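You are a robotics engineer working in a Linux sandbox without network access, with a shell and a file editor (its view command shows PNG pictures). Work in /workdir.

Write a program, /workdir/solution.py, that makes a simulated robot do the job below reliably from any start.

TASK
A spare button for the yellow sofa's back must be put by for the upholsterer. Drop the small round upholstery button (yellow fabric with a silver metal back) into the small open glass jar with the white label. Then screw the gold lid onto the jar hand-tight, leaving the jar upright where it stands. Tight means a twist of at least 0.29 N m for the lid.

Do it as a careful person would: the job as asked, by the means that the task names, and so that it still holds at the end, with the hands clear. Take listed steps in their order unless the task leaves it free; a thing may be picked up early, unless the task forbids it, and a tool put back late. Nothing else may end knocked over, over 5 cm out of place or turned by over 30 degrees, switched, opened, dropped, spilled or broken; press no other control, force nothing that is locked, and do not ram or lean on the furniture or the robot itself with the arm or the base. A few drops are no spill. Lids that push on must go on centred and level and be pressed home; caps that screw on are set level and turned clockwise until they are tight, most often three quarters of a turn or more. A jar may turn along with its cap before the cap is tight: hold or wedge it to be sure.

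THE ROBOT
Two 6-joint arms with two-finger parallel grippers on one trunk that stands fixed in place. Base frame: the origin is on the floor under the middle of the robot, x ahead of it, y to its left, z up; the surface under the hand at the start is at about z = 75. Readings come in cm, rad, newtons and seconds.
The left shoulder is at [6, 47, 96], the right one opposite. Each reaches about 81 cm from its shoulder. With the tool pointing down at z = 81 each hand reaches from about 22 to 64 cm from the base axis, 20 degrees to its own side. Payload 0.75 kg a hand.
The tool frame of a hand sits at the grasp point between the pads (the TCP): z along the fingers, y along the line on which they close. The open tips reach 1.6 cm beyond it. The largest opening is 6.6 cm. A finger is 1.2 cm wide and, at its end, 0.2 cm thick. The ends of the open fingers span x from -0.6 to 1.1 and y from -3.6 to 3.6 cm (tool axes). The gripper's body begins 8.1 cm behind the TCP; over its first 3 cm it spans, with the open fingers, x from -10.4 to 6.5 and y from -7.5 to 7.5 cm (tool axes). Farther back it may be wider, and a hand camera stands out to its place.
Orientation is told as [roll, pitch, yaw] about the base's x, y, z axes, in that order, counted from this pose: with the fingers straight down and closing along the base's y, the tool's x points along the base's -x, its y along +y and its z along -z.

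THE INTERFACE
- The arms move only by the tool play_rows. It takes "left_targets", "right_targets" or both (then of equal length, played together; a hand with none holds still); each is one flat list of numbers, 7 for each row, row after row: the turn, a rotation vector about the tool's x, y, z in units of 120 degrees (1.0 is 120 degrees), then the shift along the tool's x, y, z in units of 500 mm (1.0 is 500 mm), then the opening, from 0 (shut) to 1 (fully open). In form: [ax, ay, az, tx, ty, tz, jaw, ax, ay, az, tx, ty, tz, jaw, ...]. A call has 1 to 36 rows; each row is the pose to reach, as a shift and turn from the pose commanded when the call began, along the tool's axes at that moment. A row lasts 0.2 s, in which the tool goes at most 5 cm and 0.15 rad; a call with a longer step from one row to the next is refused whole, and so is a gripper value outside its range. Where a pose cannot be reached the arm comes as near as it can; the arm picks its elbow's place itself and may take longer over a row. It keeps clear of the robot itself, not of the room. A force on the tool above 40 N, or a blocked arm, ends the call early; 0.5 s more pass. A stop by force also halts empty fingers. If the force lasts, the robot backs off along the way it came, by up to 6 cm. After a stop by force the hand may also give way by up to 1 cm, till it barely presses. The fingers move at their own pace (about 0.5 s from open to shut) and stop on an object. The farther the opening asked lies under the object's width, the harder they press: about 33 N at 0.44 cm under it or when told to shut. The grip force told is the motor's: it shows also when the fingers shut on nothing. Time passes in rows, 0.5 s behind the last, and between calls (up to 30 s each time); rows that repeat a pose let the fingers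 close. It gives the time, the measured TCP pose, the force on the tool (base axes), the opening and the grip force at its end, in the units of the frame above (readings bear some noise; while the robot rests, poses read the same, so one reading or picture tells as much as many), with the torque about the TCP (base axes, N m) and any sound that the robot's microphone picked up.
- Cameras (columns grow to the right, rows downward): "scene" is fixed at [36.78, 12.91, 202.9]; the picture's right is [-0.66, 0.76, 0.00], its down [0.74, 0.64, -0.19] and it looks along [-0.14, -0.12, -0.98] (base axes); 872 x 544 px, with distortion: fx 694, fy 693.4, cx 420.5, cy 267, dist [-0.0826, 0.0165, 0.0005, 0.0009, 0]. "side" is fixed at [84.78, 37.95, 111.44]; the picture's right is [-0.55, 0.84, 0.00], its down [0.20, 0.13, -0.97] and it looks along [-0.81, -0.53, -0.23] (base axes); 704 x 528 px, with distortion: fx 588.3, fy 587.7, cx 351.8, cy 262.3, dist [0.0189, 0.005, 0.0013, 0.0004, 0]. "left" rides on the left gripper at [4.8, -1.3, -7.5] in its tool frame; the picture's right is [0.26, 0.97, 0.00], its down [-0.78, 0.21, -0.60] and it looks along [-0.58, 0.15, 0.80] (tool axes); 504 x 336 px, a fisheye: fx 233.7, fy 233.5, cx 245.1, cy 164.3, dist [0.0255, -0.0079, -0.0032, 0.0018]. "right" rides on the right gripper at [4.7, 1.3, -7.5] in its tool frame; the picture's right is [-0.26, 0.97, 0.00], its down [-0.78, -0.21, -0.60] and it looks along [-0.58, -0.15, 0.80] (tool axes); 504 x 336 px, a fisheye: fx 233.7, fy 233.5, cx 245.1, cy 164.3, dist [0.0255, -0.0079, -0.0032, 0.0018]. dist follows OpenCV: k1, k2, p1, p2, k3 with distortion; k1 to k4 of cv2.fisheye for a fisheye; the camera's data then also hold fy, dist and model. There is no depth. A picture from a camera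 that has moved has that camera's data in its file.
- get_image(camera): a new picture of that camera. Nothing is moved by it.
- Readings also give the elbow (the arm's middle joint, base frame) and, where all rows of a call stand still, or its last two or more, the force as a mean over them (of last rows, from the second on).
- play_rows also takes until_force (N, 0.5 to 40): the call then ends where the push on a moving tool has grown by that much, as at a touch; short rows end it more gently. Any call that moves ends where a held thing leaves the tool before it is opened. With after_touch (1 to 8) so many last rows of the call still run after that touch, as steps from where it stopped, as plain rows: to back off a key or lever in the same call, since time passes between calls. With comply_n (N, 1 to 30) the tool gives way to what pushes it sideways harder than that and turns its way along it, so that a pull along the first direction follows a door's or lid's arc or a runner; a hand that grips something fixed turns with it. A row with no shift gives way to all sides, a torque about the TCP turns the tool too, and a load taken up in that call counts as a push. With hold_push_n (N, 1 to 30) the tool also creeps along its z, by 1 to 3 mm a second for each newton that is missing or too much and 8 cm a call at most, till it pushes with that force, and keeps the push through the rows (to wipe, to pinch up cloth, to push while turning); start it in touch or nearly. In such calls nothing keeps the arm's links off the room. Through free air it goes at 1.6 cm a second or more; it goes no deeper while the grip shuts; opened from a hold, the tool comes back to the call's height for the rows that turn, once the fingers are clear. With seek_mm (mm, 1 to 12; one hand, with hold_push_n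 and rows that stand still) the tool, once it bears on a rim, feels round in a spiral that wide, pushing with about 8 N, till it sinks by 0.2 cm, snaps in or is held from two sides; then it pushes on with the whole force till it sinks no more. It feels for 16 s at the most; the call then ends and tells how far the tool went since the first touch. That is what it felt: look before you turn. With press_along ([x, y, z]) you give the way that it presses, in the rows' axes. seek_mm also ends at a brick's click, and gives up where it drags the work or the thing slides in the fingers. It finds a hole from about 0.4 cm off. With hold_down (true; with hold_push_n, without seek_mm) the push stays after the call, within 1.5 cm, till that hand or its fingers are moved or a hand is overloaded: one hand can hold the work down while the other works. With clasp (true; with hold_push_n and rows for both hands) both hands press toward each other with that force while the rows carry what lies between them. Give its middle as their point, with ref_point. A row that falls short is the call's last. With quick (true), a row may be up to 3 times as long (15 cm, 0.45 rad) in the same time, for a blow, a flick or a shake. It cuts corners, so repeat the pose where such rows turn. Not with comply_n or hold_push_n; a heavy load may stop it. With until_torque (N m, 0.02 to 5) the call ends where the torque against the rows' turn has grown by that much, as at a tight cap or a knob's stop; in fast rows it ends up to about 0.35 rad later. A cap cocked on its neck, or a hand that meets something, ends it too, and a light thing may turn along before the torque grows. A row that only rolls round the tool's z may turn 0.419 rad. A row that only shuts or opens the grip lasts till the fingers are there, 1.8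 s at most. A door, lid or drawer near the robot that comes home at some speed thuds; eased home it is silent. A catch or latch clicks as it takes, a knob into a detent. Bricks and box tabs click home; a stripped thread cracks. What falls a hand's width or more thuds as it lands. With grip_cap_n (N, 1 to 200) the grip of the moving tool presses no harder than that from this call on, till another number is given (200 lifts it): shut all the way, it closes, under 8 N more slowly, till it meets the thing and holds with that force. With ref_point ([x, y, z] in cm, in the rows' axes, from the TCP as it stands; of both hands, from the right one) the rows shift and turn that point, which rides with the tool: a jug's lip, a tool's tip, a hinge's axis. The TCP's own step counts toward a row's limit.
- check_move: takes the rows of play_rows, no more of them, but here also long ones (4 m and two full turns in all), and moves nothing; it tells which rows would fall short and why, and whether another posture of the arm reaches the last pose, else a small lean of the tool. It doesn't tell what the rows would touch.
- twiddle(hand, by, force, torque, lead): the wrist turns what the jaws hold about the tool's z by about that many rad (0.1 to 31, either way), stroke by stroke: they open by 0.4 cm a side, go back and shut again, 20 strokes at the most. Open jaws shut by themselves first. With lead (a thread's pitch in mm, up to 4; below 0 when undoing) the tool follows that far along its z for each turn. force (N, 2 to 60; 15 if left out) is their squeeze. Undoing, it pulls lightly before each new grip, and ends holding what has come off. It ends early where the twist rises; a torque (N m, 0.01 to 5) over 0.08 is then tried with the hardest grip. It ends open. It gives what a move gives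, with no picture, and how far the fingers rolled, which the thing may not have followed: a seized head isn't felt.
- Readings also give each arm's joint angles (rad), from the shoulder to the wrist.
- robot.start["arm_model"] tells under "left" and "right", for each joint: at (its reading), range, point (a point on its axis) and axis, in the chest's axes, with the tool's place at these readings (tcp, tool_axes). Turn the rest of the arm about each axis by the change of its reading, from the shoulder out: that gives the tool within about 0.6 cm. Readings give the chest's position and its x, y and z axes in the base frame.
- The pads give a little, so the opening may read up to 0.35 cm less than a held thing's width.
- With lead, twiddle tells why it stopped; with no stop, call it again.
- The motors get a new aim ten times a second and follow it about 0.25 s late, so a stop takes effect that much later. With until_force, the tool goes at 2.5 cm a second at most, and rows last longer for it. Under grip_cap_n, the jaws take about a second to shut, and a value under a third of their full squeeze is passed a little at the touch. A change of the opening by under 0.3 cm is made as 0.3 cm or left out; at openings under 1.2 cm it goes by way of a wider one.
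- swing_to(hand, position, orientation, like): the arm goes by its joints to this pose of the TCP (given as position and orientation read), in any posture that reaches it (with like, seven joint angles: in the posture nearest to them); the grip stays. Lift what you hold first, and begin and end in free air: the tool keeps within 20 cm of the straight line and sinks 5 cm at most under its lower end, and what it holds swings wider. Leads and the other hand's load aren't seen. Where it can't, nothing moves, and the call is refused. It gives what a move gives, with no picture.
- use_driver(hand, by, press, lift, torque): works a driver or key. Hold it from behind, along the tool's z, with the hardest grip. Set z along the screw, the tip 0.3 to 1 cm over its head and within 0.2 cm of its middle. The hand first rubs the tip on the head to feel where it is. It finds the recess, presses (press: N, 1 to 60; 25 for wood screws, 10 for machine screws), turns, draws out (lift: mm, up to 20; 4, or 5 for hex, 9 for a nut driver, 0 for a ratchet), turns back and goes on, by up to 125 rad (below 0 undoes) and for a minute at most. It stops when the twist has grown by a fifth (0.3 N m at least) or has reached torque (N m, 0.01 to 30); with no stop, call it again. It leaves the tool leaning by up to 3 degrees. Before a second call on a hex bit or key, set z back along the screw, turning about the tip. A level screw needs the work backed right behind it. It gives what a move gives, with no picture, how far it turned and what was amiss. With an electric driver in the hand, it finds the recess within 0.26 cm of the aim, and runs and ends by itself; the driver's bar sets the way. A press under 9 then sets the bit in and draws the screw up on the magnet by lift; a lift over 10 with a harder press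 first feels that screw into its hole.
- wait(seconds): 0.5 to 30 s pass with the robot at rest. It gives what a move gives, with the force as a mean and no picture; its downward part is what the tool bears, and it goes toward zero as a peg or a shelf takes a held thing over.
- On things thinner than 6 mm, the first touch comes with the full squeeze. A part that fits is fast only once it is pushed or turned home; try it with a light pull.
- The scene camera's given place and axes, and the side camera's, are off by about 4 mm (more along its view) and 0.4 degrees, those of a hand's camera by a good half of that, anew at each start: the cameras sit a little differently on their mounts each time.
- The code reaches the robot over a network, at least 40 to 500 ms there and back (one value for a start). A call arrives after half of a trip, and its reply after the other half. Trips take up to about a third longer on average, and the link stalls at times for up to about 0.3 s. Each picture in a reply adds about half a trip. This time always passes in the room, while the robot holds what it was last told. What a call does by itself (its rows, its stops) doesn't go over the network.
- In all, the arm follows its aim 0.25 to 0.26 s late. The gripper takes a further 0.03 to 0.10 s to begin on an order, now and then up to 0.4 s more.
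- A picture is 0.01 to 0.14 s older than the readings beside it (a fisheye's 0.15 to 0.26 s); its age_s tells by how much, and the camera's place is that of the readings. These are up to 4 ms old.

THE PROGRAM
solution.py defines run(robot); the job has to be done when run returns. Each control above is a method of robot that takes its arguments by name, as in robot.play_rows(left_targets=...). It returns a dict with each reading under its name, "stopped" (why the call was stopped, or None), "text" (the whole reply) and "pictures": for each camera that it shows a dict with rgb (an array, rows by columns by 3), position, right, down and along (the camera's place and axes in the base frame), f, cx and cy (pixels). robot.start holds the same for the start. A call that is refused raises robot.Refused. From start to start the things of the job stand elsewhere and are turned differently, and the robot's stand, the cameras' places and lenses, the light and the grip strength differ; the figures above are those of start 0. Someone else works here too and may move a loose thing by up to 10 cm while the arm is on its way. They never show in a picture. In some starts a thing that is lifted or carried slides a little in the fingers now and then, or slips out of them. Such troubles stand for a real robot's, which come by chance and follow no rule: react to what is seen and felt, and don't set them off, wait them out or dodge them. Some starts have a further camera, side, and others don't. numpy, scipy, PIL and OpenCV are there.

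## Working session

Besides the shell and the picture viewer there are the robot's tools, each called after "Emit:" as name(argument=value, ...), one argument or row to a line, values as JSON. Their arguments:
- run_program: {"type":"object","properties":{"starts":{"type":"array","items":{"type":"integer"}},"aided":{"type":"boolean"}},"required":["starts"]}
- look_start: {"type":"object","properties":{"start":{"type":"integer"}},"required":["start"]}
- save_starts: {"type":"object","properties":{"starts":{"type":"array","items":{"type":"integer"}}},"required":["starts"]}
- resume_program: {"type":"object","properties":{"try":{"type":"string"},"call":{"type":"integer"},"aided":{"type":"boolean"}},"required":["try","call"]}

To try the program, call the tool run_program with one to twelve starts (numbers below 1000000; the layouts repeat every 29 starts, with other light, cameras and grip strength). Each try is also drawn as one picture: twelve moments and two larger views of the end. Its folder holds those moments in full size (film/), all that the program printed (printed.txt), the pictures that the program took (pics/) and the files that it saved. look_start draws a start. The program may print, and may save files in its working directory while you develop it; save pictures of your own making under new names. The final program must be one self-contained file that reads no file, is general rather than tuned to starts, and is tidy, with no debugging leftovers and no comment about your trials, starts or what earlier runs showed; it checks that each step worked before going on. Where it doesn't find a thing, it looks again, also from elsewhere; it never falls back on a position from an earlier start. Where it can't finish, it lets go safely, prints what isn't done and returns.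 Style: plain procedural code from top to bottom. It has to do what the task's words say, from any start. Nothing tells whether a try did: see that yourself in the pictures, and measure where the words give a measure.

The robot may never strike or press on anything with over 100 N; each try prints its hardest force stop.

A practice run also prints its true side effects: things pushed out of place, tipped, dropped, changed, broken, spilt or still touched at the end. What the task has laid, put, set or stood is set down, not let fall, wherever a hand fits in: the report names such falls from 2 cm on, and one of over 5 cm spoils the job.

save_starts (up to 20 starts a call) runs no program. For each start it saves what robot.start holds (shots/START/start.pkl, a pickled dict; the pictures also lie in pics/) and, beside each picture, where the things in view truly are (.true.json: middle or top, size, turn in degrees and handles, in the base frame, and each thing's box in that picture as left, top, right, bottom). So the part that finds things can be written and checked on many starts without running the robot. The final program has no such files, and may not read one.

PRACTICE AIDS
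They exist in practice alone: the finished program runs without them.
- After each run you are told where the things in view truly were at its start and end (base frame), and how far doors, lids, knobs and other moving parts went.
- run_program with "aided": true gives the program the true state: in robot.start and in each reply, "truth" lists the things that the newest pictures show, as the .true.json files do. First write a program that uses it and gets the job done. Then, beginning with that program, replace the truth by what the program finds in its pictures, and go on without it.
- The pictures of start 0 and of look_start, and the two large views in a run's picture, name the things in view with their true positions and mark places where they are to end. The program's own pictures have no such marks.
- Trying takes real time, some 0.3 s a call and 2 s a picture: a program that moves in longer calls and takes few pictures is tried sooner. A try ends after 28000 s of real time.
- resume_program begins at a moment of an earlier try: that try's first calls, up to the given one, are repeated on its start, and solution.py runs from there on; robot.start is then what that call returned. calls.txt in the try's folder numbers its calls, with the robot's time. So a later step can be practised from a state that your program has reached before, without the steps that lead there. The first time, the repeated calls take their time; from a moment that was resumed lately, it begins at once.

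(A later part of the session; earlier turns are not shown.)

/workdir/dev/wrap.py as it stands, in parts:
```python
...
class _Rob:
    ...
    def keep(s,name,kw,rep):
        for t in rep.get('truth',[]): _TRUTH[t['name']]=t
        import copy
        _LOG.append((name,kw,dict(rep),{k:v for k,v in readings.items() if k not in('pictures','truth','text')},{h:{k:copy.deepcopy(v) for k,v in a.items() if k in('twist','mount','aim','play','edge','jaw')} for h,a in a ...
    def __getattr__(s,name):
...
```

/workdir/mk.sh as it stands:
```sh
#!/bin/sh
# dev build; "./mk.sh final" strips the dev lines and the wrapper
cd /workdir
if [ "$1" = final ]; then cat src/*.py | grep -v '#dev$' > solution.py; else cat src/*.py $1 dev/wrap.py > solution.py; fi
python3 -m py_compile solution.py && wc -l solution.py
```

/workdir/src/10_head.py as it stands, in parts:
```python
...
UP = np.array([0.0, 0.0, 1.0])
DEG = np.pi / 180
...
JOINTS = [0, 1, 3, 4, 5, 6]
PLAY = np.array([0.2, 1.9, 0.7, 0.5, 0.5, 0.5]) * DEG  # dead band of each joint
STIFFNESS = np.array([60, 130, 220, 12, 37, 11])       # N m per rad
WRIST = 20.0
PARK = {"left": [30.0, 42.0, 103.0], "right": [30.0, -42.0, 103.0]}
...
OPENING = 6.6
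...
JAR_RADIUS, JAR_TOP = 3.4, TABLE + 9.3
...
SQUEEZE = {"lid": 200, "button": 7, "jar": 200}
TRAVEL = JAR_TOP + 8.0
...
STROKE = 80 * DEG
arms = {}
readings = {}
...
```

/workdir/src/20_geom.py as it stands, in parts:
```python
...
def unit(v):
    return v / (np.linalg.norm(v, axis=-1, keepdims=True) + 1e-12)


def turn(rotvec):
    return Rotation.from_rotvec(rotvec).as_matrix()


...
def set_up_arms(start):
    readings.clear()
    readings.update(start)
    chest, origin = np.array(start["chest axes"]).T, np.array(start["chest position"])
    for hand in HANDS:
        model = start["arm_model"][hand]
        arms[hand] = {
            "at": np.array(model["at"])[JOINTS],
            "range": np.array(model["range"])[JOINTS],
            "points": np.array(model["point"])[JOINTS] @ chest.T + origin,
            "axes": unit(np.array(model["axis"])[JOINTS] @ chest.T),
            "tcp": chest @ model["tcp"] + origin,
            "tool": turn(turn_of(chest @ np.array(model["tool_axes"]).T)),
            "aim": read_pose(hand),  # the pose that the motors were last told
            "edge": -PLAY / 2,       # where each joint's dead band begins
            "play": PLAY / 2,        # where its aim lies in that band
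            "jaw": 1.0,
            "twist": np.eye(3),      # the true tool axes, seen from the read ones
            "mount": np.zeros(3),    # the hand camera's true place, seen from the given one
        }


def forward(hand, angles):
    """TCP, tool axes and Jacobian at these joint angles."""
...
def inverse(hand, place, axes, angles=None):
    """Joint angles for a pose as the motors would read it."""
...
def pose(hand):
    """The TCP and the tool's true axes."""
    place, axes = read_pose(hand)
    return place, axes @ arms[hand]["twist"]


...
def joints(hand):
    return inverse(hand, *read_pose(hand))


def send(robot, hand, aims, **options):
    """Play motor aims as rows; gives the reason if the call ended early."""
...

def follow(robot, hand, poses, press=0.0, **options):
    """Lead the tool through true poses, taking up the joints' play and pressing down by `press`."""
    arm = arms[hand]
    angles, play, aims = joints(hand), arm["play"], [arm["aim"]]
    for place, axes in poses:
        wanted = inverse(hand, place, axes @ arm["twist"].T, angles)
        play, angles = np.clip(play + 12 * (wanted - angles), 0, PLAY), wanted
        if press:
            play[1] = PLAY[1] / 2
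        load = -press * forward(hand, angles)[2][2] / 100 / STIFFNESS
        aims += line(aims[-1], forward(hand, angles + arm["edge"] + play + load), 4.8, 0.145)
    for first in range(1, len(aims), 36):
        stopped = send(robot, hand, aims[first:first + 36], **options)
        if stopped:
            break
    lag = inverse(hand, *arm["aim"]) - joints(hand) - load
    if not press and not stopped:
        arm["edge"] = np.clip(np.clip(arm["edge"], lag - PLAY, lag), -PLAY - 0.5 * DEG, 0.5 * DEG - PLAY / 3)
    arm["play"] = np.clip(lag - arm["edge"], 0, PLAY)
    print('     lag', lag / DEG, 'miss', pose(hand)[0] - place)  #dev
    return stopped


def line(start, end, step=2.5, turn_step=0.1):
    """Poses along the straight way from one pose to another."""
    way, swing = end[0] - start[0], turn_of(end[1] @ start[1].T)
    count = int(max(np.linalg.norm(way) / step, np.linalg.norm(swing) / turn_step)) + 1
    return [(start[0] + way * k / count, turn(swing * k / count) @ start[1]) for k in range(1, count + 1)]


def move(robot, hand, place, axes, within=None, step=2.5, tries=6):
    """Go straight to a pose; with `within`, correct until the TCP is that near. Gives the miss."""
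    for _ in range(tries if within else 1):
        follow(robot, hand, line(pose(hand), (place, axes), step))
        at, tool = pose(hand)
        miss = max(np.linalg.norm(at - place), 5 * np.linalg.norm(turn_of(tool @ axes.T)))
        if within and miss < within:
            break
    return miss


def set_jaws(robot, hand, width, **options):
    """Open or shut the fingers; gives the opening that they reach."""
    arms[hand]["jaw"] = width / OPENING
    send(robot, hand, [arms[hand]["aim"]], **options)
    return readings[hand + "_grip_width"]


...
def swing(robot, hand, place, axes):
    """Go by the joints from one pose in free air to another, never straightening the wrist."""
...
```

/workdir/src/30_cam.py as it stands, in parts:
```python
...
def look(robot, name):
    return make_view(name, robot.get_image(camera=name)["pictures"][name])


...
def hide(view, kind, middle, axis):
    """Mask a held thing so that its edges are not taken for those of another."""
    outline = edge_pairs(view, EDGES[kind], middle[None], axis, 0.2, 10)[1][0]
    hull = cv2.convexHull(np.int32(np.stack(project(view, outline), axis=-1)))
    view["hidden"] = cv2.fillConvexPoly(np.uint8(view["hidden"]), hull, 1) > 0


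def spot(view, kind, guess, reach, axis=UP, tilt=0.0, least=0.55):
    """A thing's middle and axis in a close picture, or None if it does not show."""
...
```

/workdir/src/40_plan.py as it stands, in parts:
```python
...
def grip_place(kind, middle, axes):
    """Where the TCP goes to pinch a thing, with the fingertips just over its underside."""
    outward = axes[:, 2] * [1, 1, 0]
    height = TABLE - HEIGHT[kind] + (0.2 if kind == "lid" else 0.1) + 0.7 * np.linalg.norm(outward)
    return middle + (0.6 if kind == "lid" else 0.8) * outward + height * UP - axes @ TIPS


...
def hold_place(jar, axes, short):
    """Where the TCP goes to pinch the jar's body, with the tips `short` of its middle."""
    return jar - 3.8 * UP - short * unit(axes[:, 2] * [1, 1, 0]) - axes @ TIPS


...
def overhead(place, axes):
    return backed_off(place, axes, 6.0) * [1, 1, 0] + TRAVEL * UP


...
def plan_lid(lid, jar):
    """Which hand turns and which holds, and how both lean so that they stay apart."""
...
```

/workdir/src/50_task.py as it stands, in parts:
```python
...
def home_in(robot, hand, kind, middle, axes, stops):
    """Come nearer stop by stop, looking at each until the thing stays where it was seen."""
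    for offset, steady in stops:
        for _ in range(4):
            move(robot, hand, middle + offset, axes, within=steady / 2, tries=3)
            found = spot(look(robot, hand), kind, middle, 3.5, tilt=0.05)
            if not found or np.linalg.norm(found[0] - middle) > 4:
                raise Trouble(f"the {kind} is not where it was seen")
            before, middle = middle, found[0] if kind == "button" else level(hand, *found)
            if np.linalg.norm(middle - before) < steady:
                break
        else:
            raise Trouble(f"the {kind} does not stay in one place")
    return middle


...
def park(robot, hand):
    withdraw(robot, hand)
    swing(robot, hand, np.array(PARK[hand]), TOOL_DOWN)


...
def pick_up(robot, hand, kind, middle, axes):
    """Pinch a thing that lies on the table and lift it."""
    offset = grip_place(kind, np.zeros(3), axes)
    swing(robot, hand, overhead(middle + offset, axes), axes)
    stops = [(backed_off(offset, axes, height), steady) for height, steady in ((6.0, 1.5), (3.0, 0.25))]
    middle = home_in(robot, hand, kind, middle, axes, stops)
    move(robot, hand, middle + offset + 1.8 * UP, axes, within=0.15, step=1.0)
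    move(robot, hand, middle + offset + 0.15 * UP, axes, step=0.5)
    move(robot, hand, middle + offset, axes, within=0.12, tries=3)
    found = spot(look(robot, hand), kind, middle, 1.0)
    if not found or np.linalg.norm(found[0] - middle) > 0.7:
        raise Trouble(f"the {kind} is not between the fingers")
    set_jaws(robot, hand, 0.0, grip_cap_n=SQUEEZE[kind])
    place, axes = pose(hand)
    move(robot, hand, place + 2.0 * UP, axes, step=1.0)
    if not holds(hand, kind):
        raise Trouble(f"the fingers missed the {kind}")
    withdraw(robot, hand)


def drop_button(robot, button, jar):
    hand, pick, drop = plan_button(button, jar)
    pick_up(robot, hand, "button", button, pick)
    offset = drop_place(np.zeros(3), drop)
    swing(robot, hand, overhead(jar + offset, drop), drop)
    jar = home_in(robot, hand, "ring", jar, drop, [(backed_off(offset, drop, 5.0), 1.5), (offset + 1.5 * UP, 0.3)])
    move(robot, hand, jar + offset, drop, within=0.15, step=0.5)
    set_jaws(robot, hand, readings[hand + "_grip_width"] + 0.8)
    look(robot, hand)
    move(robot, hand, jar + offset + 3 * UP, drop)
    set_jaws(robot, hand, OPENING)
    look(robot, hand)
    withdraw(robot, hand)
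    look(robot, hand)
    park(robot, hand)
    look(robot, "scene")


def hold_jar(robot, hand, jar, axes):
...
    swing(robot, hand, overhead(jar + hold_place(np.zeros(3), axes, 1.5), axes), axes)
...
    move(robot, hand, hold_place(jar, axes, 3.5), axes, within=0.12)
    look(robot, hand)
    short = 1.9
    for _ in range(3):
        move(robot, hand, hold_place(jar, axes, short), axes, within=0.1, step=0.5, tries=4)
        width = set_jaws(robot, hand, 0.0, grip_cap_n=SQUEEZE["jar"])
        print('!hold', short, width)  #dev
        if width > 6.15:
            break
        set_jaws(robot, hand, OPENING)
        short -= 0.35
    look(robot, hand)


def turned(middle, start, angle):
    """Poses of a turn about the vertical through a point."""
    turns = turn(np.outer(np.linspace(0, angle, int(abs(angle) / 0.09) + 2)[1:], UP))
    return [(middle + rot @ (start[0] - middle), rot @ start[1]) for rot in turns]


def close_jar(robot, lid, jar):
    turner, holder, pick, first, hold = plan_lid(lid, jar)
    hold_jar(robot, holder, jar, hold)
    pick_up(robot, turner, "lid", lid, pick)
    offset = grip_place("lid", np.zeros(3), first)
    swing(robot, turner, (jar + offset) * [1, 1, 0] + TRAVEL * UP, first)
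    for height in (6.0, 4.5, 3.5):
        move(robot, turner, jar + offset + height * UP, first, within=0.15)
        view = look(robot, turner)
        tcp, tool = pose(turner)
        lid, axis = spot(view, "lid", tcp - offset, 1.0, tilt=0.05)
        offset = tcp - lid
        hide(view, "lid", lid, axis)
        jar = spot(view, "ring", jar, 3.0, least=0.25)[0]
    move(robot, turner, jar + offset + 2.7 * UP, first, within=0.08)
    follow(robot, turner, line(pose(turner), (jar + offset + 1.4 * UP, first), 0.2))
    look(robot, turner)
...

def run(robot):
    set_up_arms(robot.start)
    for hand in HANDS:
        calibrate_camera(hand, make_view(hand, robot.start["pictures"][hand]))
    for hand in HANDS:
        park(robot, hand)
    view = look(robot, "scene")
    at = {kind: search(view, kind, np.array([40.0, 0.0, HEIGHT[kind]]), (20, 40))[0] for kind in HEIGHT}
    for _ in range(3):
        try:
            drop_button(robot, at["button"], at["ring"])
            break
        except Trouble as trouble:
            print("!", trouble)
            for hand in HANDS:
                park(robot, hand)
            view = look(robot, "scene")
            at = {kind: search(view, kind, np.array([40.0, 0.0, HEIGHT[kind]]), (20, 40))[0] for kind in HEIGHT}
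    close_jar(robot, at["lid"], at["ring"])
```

```bash
cd /workdir && python3 - <<'E'
p='/workdir/src/10_head.py'; s=open(p).read()
s=s.replace('''PLAY = np.array([0.2, 1.9, 0.7, 0.5, 0.5, 0.5]) * DEG  # dead band of each joint
STIFFNESS = np.array([60, 130, 220, 12, 37, 11])       # N m per rad
''','''# Friction holds a joint still while its aim leads it by less than these angles, back or ahead.
DEAD_BAND = np.array([[-0.12, -1.65, -0.5, -0.35, -0.45, -0.3], [0.12, 0.55, 0.5, 0.35, 0.3, 0.3]]) * DEG
STIFFNESS = np.array([60, 130, 220, 12, 37, 11])  # N m per rad
''')
open(p,'w').write(s)
p='/workdir/src/20_geom.py'; s=open(p).read()
s=s.replace('''            "edge": -PLAY / 2,       # where each joint's dead band begins
            "play": PLAY / 2,        # where its aim lies in that band
''','''            "band": DEAD_BAND,       # as learnt on the way
            "lead": np.zeros(6),     # where each joint's aim lies in that band
''')
a=s.index('def follow('); b=s.index('def line(')
s=s[:a]+'''def follow(robot, hand, poses, press=None, **options):
    """Lead the tool through true poses across the joints' dead bands; in touch, press down by `press`."""
    arm = arms[hand]
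    angles, lead, aims = joints(hand), arm["lead"], [arm["aim"]]
    for place, axes in poses:
        wanted = inverse(hand, place, axes @ arm["twist"].T, angles)
        lead, angles = np.clip(lead + 15 * (wanted - angles), *arm["band"]), wanted
        if press is not None:
            lead[1] = arm["band"][1, 1] if press else arm["band"][:, 1].mean()
        load = -(press or 0) * forward(hand, angles)[2][2] / 100 / STIFFNESS
        aims += line(aims[-1], forward(hand, angles + lead + load), 4.8, 0.145)
    for first in range(1, len(aims), 36):
        stopped = send(robot, hand, aims[first:first + 36], **options)
        if stopped:
            break
    found = inverse(hand, *arm["aim"]) - joints(hand) - (0 if stopped else load)
    if press is None and not stopped:
        learn_band(arm, lead, found)
    arm["lead"] = np.clip(found, *arm["band"])
    print('     lag', found / DEG, 'miss', pose(hand)[0] - place)  #dev
    return stopped


def learn_band(arm, lead, found):
    """Shift each edge at which a joint was driven toward the lead that it really took."""
    driven = arm["band"] == lead
    band = np.clip(arm["band"] + 0.7 * driven * (found - lead), DEAD_BAND - 0.8 * DEG, DEAD_BAND + 0.8 * DEG)
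    width, usual = band[1] - band[0], DEAD_BAND[1] - DEAD_BAND[0]
    excess = width - np.clip(width, 0.6 * usual, 1.4 * usual)
    arm["band"] = band + driven[::-1] * [excess, -excess]


'''+s[b:]
s=s.replace('''        follow(robot, hand, line(pose(hand), (place, axes), step))
''','''        follow(robot, hand, line(pose(hand), (place, axes), step) + [(place, axes)] * 2)
''')
s=s.replace('''def set_jaws(''','''def descend(robot, hand, place, axes, within):
    """Come down to a place in ever shorter steps, each of which makes good the last one's drift."""
    for _ in range(8):
        height = pose(hand)[0][2] - place[2]
        move(robot, hand, place + max(0.0, 0.5 * height - 0.15) * UP, axes, step=0.6)
        miss = pose(hand)[0] - place
        if miss[2] < 0.12 and np.linalg.norm(miss[:2]) < within:
            return
        if readings[hand + "_force"][2] > 14:
            return


def set_jaws(''')
open(p,'w').write(s)
p='/workdir/dev/wrap.py'; s=open(p).read()
s=s.replace("'play','edge'","'band','lead'")
open(p,'w').write(s)
p='/workdir/src/50_task.py'; s=open(p).read()
s=s.replace('''    move(robot, hand, middle + offset + 1.8 * UP, axes, within=0.15, step=1.0)
    move(robot, hand, middle + offset + 0.15 * UP, axes, step=0.5)
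    move(robot, hand, middle + offset, axes, within=0.12, tries=3)
''','''    descend(robot, hand, middle + offset + 1.7 * UP, axes, 0.2)
    descend(robot, hand, middle + offset, axes, 0.2)
''')
s=s.replace('''    move(robot, hand, jar + offset, drop, within=0.15, step=0.5)
''','''    descend(robot, hand, jar + offset, drop, 0.2)
''')
s=s.replace("within=steady / 2, tries=3","within=0.6, tries=2")
a=s.index('def hold_jar('); b=s.index('def run(')
s=s[:a]+'''def hold_jar(robot, hand, jar, axes):
    offset = hold_place(np.zeros(3), axes, 4.5)
    swing(robot, hand, overhead(jar + hold_place(np.zeros(3), axes, 1.5), axes), axes)
    jar = home_in(robot, hand, "ring", jar, axes, [(offset + 8 * UP, 0.3)])
    move(robot, hand, hold_place(jar, axes, 4.0), axes, within=0.3)
    move(robot, hand, hold_place(jar, axes, 3.0), axes, within=0.15, step=0.5)
    spot(look(robot, hand), "ring", jar, 2.0, tilt=0.05)
    move(robot, hand, hold_place(jar, axes, 1.2), axes, step=0.4)
    set_jaws(robot, hand, 0.0, grip_cap_n=SQUEEZE["jar"])
    deepen_hold(robot, hand, 6.3)
    look(robot, hand)


def deepen_hold(robot, hand, least):
    """The jar is a little wider than the jaws open: push them on until they span at least so much."""
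    for _ in range(4):
        width = readings[hand + "_grip_width"]
        if width > least:
            return
        short = np.sqrt(JAR_RADIUS**2 - (width / 2)**2) - np.sqrt(JAR_RADIUS**2 - (least / 2)**2)
        set_jaws(robot, hand, OPENING)
        place, axes = pose(hand)
        follow(robot, hand, line((place, axes), (place + (1.4 * short + 0.2) * unit(axes[:, 2] * [1, 1, 0]), axes), 0.3), press=0)
        set_jaws(robot, hand, 0.0)


def turned(middle, start, angle, step):
    """Poses of a turn about the vertical through a point."""
    turns = turn(np.outer(np.linspace(0, angle, int(abs(angle) / step) + 2)[1:], UP))
    return [(middle + rot @ (start[0] - middle), rot @ start[1]) for rot in turns]


def close_jar(robot, lid, jar):
    turner, holder, pick, first, hold = plan_lid(lid, jar)
    hold_jar(robot, holder, jar, hold)
    pick_up(robot, turner, "lid", lid, pick)
    offset = grip_place("lid", np.zeros(3), first)
    swing(robot, turner, (jar + offset) * [1, 1, 0] + TRAVEL * UP, first)
    for attempt in range(4):
        for height in (6.0, 4.5, 3.5):
            move(robot, turner, jar + offset + height * UP, first)
            view = look(robot, turner)
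            tcp, tool = pose(turner)
            lid, axis = spot(view, "lid", tcp - offset, 1.0, tilt=0.02, least=0.3)
            offset = tcp - lid
            hide(view, "lid", lid, axis)
            jar = spot(view, "ring", jar, 2.0, least=0.1)[0]
        descend(robot, turner, jar + offset + 2.55 * UP, first, 0.06)
        look(robot, turner)
        look(robot, holder)
        move(robot, turner, jar + offset + 1.6 * UP, first, step=0.15)
        follow(robot, turner, [pose(turner)] * 3, press=4)
        look(robot, turner)
        look(robot, holder)
        high = (pose(turner)[0] - offset - jar)[2]
        print('!seat %.2f' % high, np.array(_TRUTH['lid']['centre']) - _TRUTH['button jar']['centre'])  #dev
        if _TRUTH['lid']['centre'][2] < 84.7:
            break
    start = pose(turner)
    rel = lambda: (_TRUTH['lid']['yaw'] - _TRUTH['button jar']['yaw']) % 360
    rel0 = rel()
    tight = 0
    for stroke in range(7):
        now = pose(turner)
        stopped = follow(robot, turner, turned(now[0] - offset, now, -STROKE, 0.05), press=5, until_torque=0.25)
        look(robot, holder)
        if stopped:
            for k in range(3):
                follow(robot, turner, [pose(turner)] * 2, press=8)
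                deepen_hold(robot, holder, 6.45)
                now = pose(turner)
                r1 = rel()
                stopped = follow(robot, turner, turned(now[0] - offset, now, -20 * DEG, 0.02), press=8, until_torque=0.5)
                print('!t', (rel0 - r1) % 360, (rel0 - rel()) % 360, _TRUTH['button jar']['yaw'], readings[holder + '_grip_width'], str(stopped)[30:50])  #dev
                tight += bool(stopped)
        follow(robot, turner, [pose(turner)], press=0)
        if tight:
            break
        set_jaws(robot, turner, OPENING)
        place, axes = pose(turner)
        move(robot, turner, place + 2.2 * UP, axes, step=1.0)
        move(robot, turner, start[0] + 2.5 * UP, first)
        look(robot, turner)
        descend(robot, turner, start[0], first, 0.2)
        set_jaws(robot, turner, 0.0)
    follow(robot, turner, [pose(turner)] * 2, press=8)
    set_jaws(robot, holder, OPENING)
    place, axes = pose(holder)
    move(robot, holder, place - 3.5 * unit(axes[:, 2] * [1, 1, 0]), axes, step=0.4)
    follow(robot, turner, [pose(turner)] * 2, press=0)
    set_jaws(robot, turner, OPENING)
    place, axes = pose(turner)
    move(robot, turner, place + 2.5 * UP, axes, step=0.6)
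    look(robot, turner)
    park(robot, turner)
    look(robot, holder)
    park(robot, holder)
    look(robot, "scene")


'''+s[b:]
open(p,'w').write(s)
E
./mk.sh
```

```text
764 solution.py
```

Emit:
run_program(
  starts=[0,3,8,11,6,15],
  aided=true,
)

```text
start 0: the program ran to its end; ended at 286 s after 143 calls; force stops 0; side effects: none; picture: runs/013_start0/film.png
truly, at the start (base frame, cm): upholstery button middle [34.4, 15.3, 75.8], turned -17.0 degrees; button jar middle [36.0, 1.7, 79.6], turned -120.0 degrees; lid middle [35.0, -17.0, 75.7], turned -90.0 degrees; spare sofa leg middle [60.0, -11.0, 87.9], turned -86.0 degrees; spare corner block middle [60.0, -11.0, 76.9], turned -86.0 degrees; fabric swatch middle [59.6, 7.9, 75.1], its own corners [[53.4, 14.8, 75.2], [52.8, 1.8, 75.1], [65.7, 1.1, 75.1], [66.3, 14.1, 75.1]], 100% lying open
truly, at the end (base frame, cm): upholstery button middle [35.3, 1.1, 76.2], turned 11.0 degrees; button jar middle [35.2, 0.8, 79.6], turned -129.0 degrees; fabric swatch middle [59.6, 39.9, 75.1], its own corners [[53.6, 47.0, 75.1], [52.6, 34.1, 75.1], [65.5, 32.9, 75.1], [66.5, 45.8, 75.2]], 100% lying open; armrest cover middle [63.0, -38.4, 76.5], its own corners [[50.6, -22.7, 76.5], [50.7, -52.1, 76.5], [73.4, -53.1, 76.9], [73.4, -23.9, 76.6]], 100% lying open; pressing board middle [62.8, -38.0, 75.7], turned -90.0 degrees; fabric swatch middle [59.6, 23.9, 75.1], its own corners [[52.9, 30.3, 75.1], [53.3, 17.4, 75.1], [66.2, 17.6, 75.1], [65.8, 30.5, 75.1]], 100% lying open
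truly, parts that move: dial turns from 0 (shut) to 355 (open) degrees: 0 at the start, 0 to 0 on the way, 0 at the end
!seat 1.29 [-0.1 -0.1  4.5]
!t 236.0 255.0 -126.0 6.49 
!t 255.0 261.0 -129.0 6.4 : the torque grew by
!t 261.0 262.0 -129.0 6.25  the torque grew by

start 3: the program ran to its end; ended at 204 s after 134 calls; force stops 0; side effects: none; picture: runs/013_start3/film.png
truly, at the start (base frame, cm): upholstery button middle [51.0, 7.5, 75.8], turned -62.0 degrees; button jar middle [36.6, 9.8, 79.6], turned 1.0 degrees; lid middle [40.0, -12.0, 75.7], turned -90.0 degrees; spare sofa leg middle [65.0, -6.0, 87.9], turned -86.0 degrees; fabric swatch middle [64.6, 12.9, 75.1], its own corners [[58.4, 19.7, 75.2], [57.8, 6.8, 75.1], [70.7, 6.1, 75.1], [71.3, 19.0, 75.1]], 100% lying open; fabric swatch middle [64.6, 28.9, 75.1], its own corners [[57.9, 35.3, 75.1], [58.3, 22.4, 75.1], [71.2, 22.6, 75.1], [70.8, 35.5, 75.1]], 100% lying open; spare corner block middle [65.0, -6.0, 76.9], turned -86.0 degrees; sewing drawer middle [52.0, 24.7, 63.7], slid to 0.0 (shut 0.0, open 32.0)
truly, at the end (base frame, cm): upholstery button middle [35.3, 8.9, 76.2], turned -119.0 degrees; button jar middle [35.3, 8.4, 79.6], turned -18.0 degrees; lid middle [35.3, 8.4, 84.2], turned -81.0 degrees; fabric swatch middle [64.6, 44.9, 75.1], its own corners [[58.6, 52.0, 75.1], [57.6, 39.0, 75.1], [70.5, 37.9, 75.1], [71.5, 50.8, 75.2]], 100% lying open
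truly, parts that move: sewing drawer slides from 0 (shut) to 320 (open) mm: 0 at the start, 0 to 0 on the way, 0 at the end; dial turns from 0 (shut) to 355 (open) degrees: 0 at the start, 0 to 0 on the way, 0 at the end; linen drawer slides from 0 (shut) to 320 (open) mm: 0 at the start, 0 to 0 on the way, 0 at the end
!seat 1.96 [ 0.3 -0.1  5.2]
!seat 1.61 [ 0.2 -0.5  4.8]
!t 66.0 69.0 -15.0 6.4  the torque grew by 
!t 70.0 84.0 -17.0 6.44 
!t 84.0 91.0 -18.0 6.48 : the torque grew by

start 8: the program ran to its end; ended at 90 s after 63 calls; force stops 0; side effects: button jar is still touched; picture: runs/013_start8/film.png
truly, at the start (base frame, cm): upholstery button middle [32.2, 17.4, 75.8], turned 145.0 degrees; button jar middle [52.5, 3.8, 79.6], turned 114.0 degrees; lid middle [40.0, -12.0, 75.7], turned -90.0 degrees; spare sofa leg middle [65.0, -6.0, 87.9], turned -86.0 degrees
truly, at the end (base frame, cm): upholstery button middle [52.0, 1.0, 76.3], turned -147.0 degrees; button jar middle [52.3, 0.4, 79.7], turned 126.0 degrees; lid middle [40.0, -12.0, 75.7], turned -90.0 degrees; spare corner block middle [65.0, -6.0, 76.9], turned -86.0 degrees; spare sofa leg middle [65.0, -6.0, 87.9], turned -86.0 degrees; fabric swatch middle [64.6, 12.9, 75.1], its own corners [[58.4, 19.7, 75.2], [57.8, 6.8, 75.1], [70.7, 6.1, 75.1], [71.3, 19.0, 75.1]], 100% lying open; fabric swatch middle [64.6, 28.9, 75.1], its own corners [[57.9, 35.3, 75.1], [58.3, 22.4, 75.1], [71.2, 22.6, 75.1], [70.8, 35.5, 75.1]], 100% lying open; pressing board middle [67.8, -33.0, 75.7], turned -90.0 degrees; armrest cover middle [68.0, -33.4, 76.5], its own corners [[55.6, -17.7, 76.5], [55.7, -47.1, 76.5], [78.4, -48.1, 76.9], [78.4, -18.9, 76.6]],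 100% lying open; scrubbing brush middle [79.0, 30.3, 79.2], turned -94.0 degrees; dial middle [90.0, 18.0, 79.8], turned to 0.0 degrees (shut 0.0, open 355.0); kitchen timer middle [90.0, 18.0, 76.7], turned -90.0 degrees; tall glass middle [96.0, -4.0, 83.8], turned -90.0 degrees; fabric swatch middle [64.6, 44.9, 75.1], its own corners [[58.6, 52.0, 75.1], [57.6, 39.0, 75.1], [70.5, 37.9, 75.1], [71.5, 50.8, 75.2]], 100% lying open; coaster middle [93.0, -16.5, 75.3], turned -90.0 degrees
truly, parts that move: sewing drawer slides from 0 (shut) to 320 (open) mm: 0 at the start, 0 to 0 on the way, 0 at the end; dial turns from 0 (shut) to 355 (open) degrees: 0 at the start, 0 to 0 on the way, 0 at the end
!EXC <run_path>.Trouble: the lid is not between the fingers

start 11: the program ran to its end; ended at 62 s after 40 calls; force stops 0; side effects: none; picture: runs/013_start11/film.png
truly, at the start (base frame, cm): upholstery button middle [26.3, 4.0, 75.8], turned -128.0 degrees; button jar middle [45.9, -13.3, 79.6], turned 157.0 degrees; lid middle [35.0, -17.0, 75.7], turned -90.0 degrees; spare sofa leg middle [60.0, -11.0, 87.9], turned -86.0 degrees; armrest cover middle [63.0, -38.4, 76.5], its own corners [[50.6, -22.7, 76.5], [50.7, -52.1, 76.5], [73.4, -53.1, 76.9], [73.4, -23.9, 76.6]], 100% lying open; fabric swatch middle [59.6, 7.9, 75.1], its own corners [[53.4, 14.8, 75.2], [52.8, 1.8, 75.1], [65.7, 1.1, 75.1], [66.3, 14.1, 75.1]], 100% lying open; pressing board middle [62.8, -38.0, 75.7], turned -90.0 degrees
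truly, at the end (base frame, cm): upholstery button middle [44.9, -13.8, 76.2], turned 143.0 degrees; button jar middle [45.9, -13.3, 79.6], turned 157.0 degrees; spare sofa leg middle [60.0, -11.0, 87.9], turned -86.0 degrees; lid middle [35.0, -17.0, 75.7], turned -90.0 degrees; spare corner block middle [60.0, -11.0, 76.9], turned -86.0 degrees; fabric swatch middle [59.6, 7.9, 75.1], its own corners [[53.4, 14.8, 75.2], [52.8, 1.8, 75.1], [65.7, 1.1, 75.1], [66.3, 14.1, 75.1]], 100% lying open; sewing drawer middle [47.0, 19.7, 63.7], slid to 0.0 (shut 0.0, open 32.0); pressing board middle [62.8, -38.0, 75.7], turned -90.0 degrees; armrest cover middle [63.0, -38.4, 76.5], its own corners [[50.6, -22.7, 76.5], [50.7, -52.1, 76.5], [73.4, -53.1, 76.9], [73.4, -23.9, 76.6]], 100% lying open; fabric swatch middle [59.6, 23.9, 75.1], its own corners [[52.9, 30.3, 75.1], [53.3, 17.4, 75.1], [66.2, 17.6, 75.1], [65.8, 30.5, 75.1]], 100% lying open
truly, parts that move: sewing drawer slides from 0 (shut) to 320 (open) mm: 0 at the start, 0 to 0 on the way, 0 at the end
!EXC <run_path>.Trouble: the ring is not where it was seen

start 6: the program ran to its end; ended at 90 s after 48 calls; force stops 0; side effects: none; picture: runs/013_start6/film.png
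truly, at the start (base frame, cm): upholstery button middle [35.9, 10.7, 75.8], turned -115.0 degrees; button jar middle [25.7, 0.5, 79.6], turned -22.0 degrees; fabric swatch middle [47.2, 23.0, 75.1], its own corners [[37.9, 23.4, 75.2], [46.7, 13.9, 75.1], [56.3, 22.5, 75.1], [47.5, 32.1, 75.1]], 100% lying open; spare sofa leg middle [60.8, 9.9, 87.9], turned -41.0 degrees; fabric swatch middle [35.8, 34.3, 75.1], its own corners [[26.6, 34.1, 75.1], [36.0, 25.2, 75.1], [45.0, 34.5, 75.1], [35.6, 43.4, 75.1]], 100% lying open; lid middle [47.4, -12.0, 75.7], turned -45.0 degrees; spare corner block middle [60.8, 9.9, 76.9], turned -41.0 degrees; sewing drawer middle [29.9, 22.5, 63.7], slid to 0.0 (shut 0.0, open 32.0); scrubbing brush middle [45.0, 45.5, 79.2], turned -49.0 degrees; fabric swatch middle [24.5, 45.6, 75.1], its own corners [[15.3, 46.4, 75.1], [23.7, 36.5, 75.1], [33.7, 44.8, 75.1], [25.2, 54.7, 75.2]], 100% lying open
truly, at the end (base frame, cm): upholstery button middle [25.4, 0.8, 76.2], turned -70.0 degrees; button jar middle [25.7, 0.5, 79.6], turned -22.0 degrees; lid middle [47.4, -12.0, 75.7], turned -45.0 degrees; fabric swatch middle [47.2, 23.0, 75.1], its own corners [[37.9, 23.4, 75.2], [46.7, 13.9, 75.1], [56.3, 22.5, 75.1], [47.5, 32.1, 75.1]], 100% lying open; sewing drawer middle [29.9, 22.5, 63.7], slid to 0.0 (shut 0.0, open 32.0); spare sofa leg middle [60.8, 9.9, 87.9], turned -41.0 degrees; spare corner block middle [60.8, 9.9, 76.9], turned -41.0 degrees; fabric swatch middle [35.8, 34.3, 75.1], its own corners [[26.6, 34.1, 75.1], [36.0, 25.2, 75.1], [45.0, 34.5, 75.1], [35.6, 43.4, 75.1]], 100% lying open; fabric swatch middle [24.5, 45.6, 75.1], its own corners [[15.3, 46.4, 75.1], [23.7, 36.5, 75.1], [33.7, 44.8,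 75.1], [25.2, 54.7, 75.2]], 100% lying open
truly, parts that move: sewing drawer slides from 0 (shut) to 320 (open) mm: 0 at the start, 0 to 0 on the way, 0 at the end; sticky lint roll turns from 0 (shut) to 360 (open) degrees: -0 at the start, -0 to -0 on the way, -0 at the end; dial turns from 0 (shut) to 355 (open) degrees: 0 at the start, 0 to 0 on the way, 0 at the end; fabric catalogue cover turns from 0 (shut) to 178 (open) degrees: -0 at the start, -0 to -0 on the way, -0 at the end
! the button is not where it was seen
!EXC <run_path>.Trouble: the ring is not where it was seen

start 15: the program ran to its end; ended at 436 s after 209 calls; force stops 14, the hardest at 40 N; side effects: button jar was pushed out of place; picture: runs/013_start15/film.png
truly, at the start (base frame, cm): upholstery button middle [37.4, 5.6, 75.8], turned 82.0 degrees; button jar middle [46.0, 1.9, 79.6], turned 76.0 degrees; lid middle [40.0, -12.0, 75.7], turned -90.0 degrees; spare sofa leg middle [65.0, -6.0, 87.9], turned -86.0 degrees; spare corner block middle [65.0, -6.0, 76.9], turned -86.0 degrees
truly, at the end (base frame, cm): upholstery button middle [45.8, -8.3, 76.2], turned 178.0 degrees; button jar middle [46.7, -7.4, 79.6], turned -166.0 degrees; lid middle [46.7, -7.4, 83.9], turned -164.0 degrees; fabric swatch middle [64.6, 44.9, 75.1], its own corners [[58.6, 52.0, 75.1], [57.6, 39.1, 75.1], [70.5, 37.9, 75.1], [71.5, 50.8, 75.2]], 100% lying open
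truly, parts that move: sewing drawer slides from 0 (shut) to 320 (open) mm: 0 at the start, 0 to 0 on the way, 0 at the end; dial turns from 0 (shut) to 355 (open) degrees: 0 at the start, 0 to 0 on the way, 0 at the end; linen drawer slides from 0 (shut) to 320 (open) mm: 0 at the start, 0 to 0 on the way, 0 at the end
!seat 2.32 [0.  0.6 5.1]
!seat 0.83 [0.1 0.1 4.9]
!t 289.0 289.0 -166.0 0.37 
!t 289.0 289.0 -166.0 0.9  the torque grew by 
!t 289.0 289.0 -166.0 0.0  the torque grew by
```

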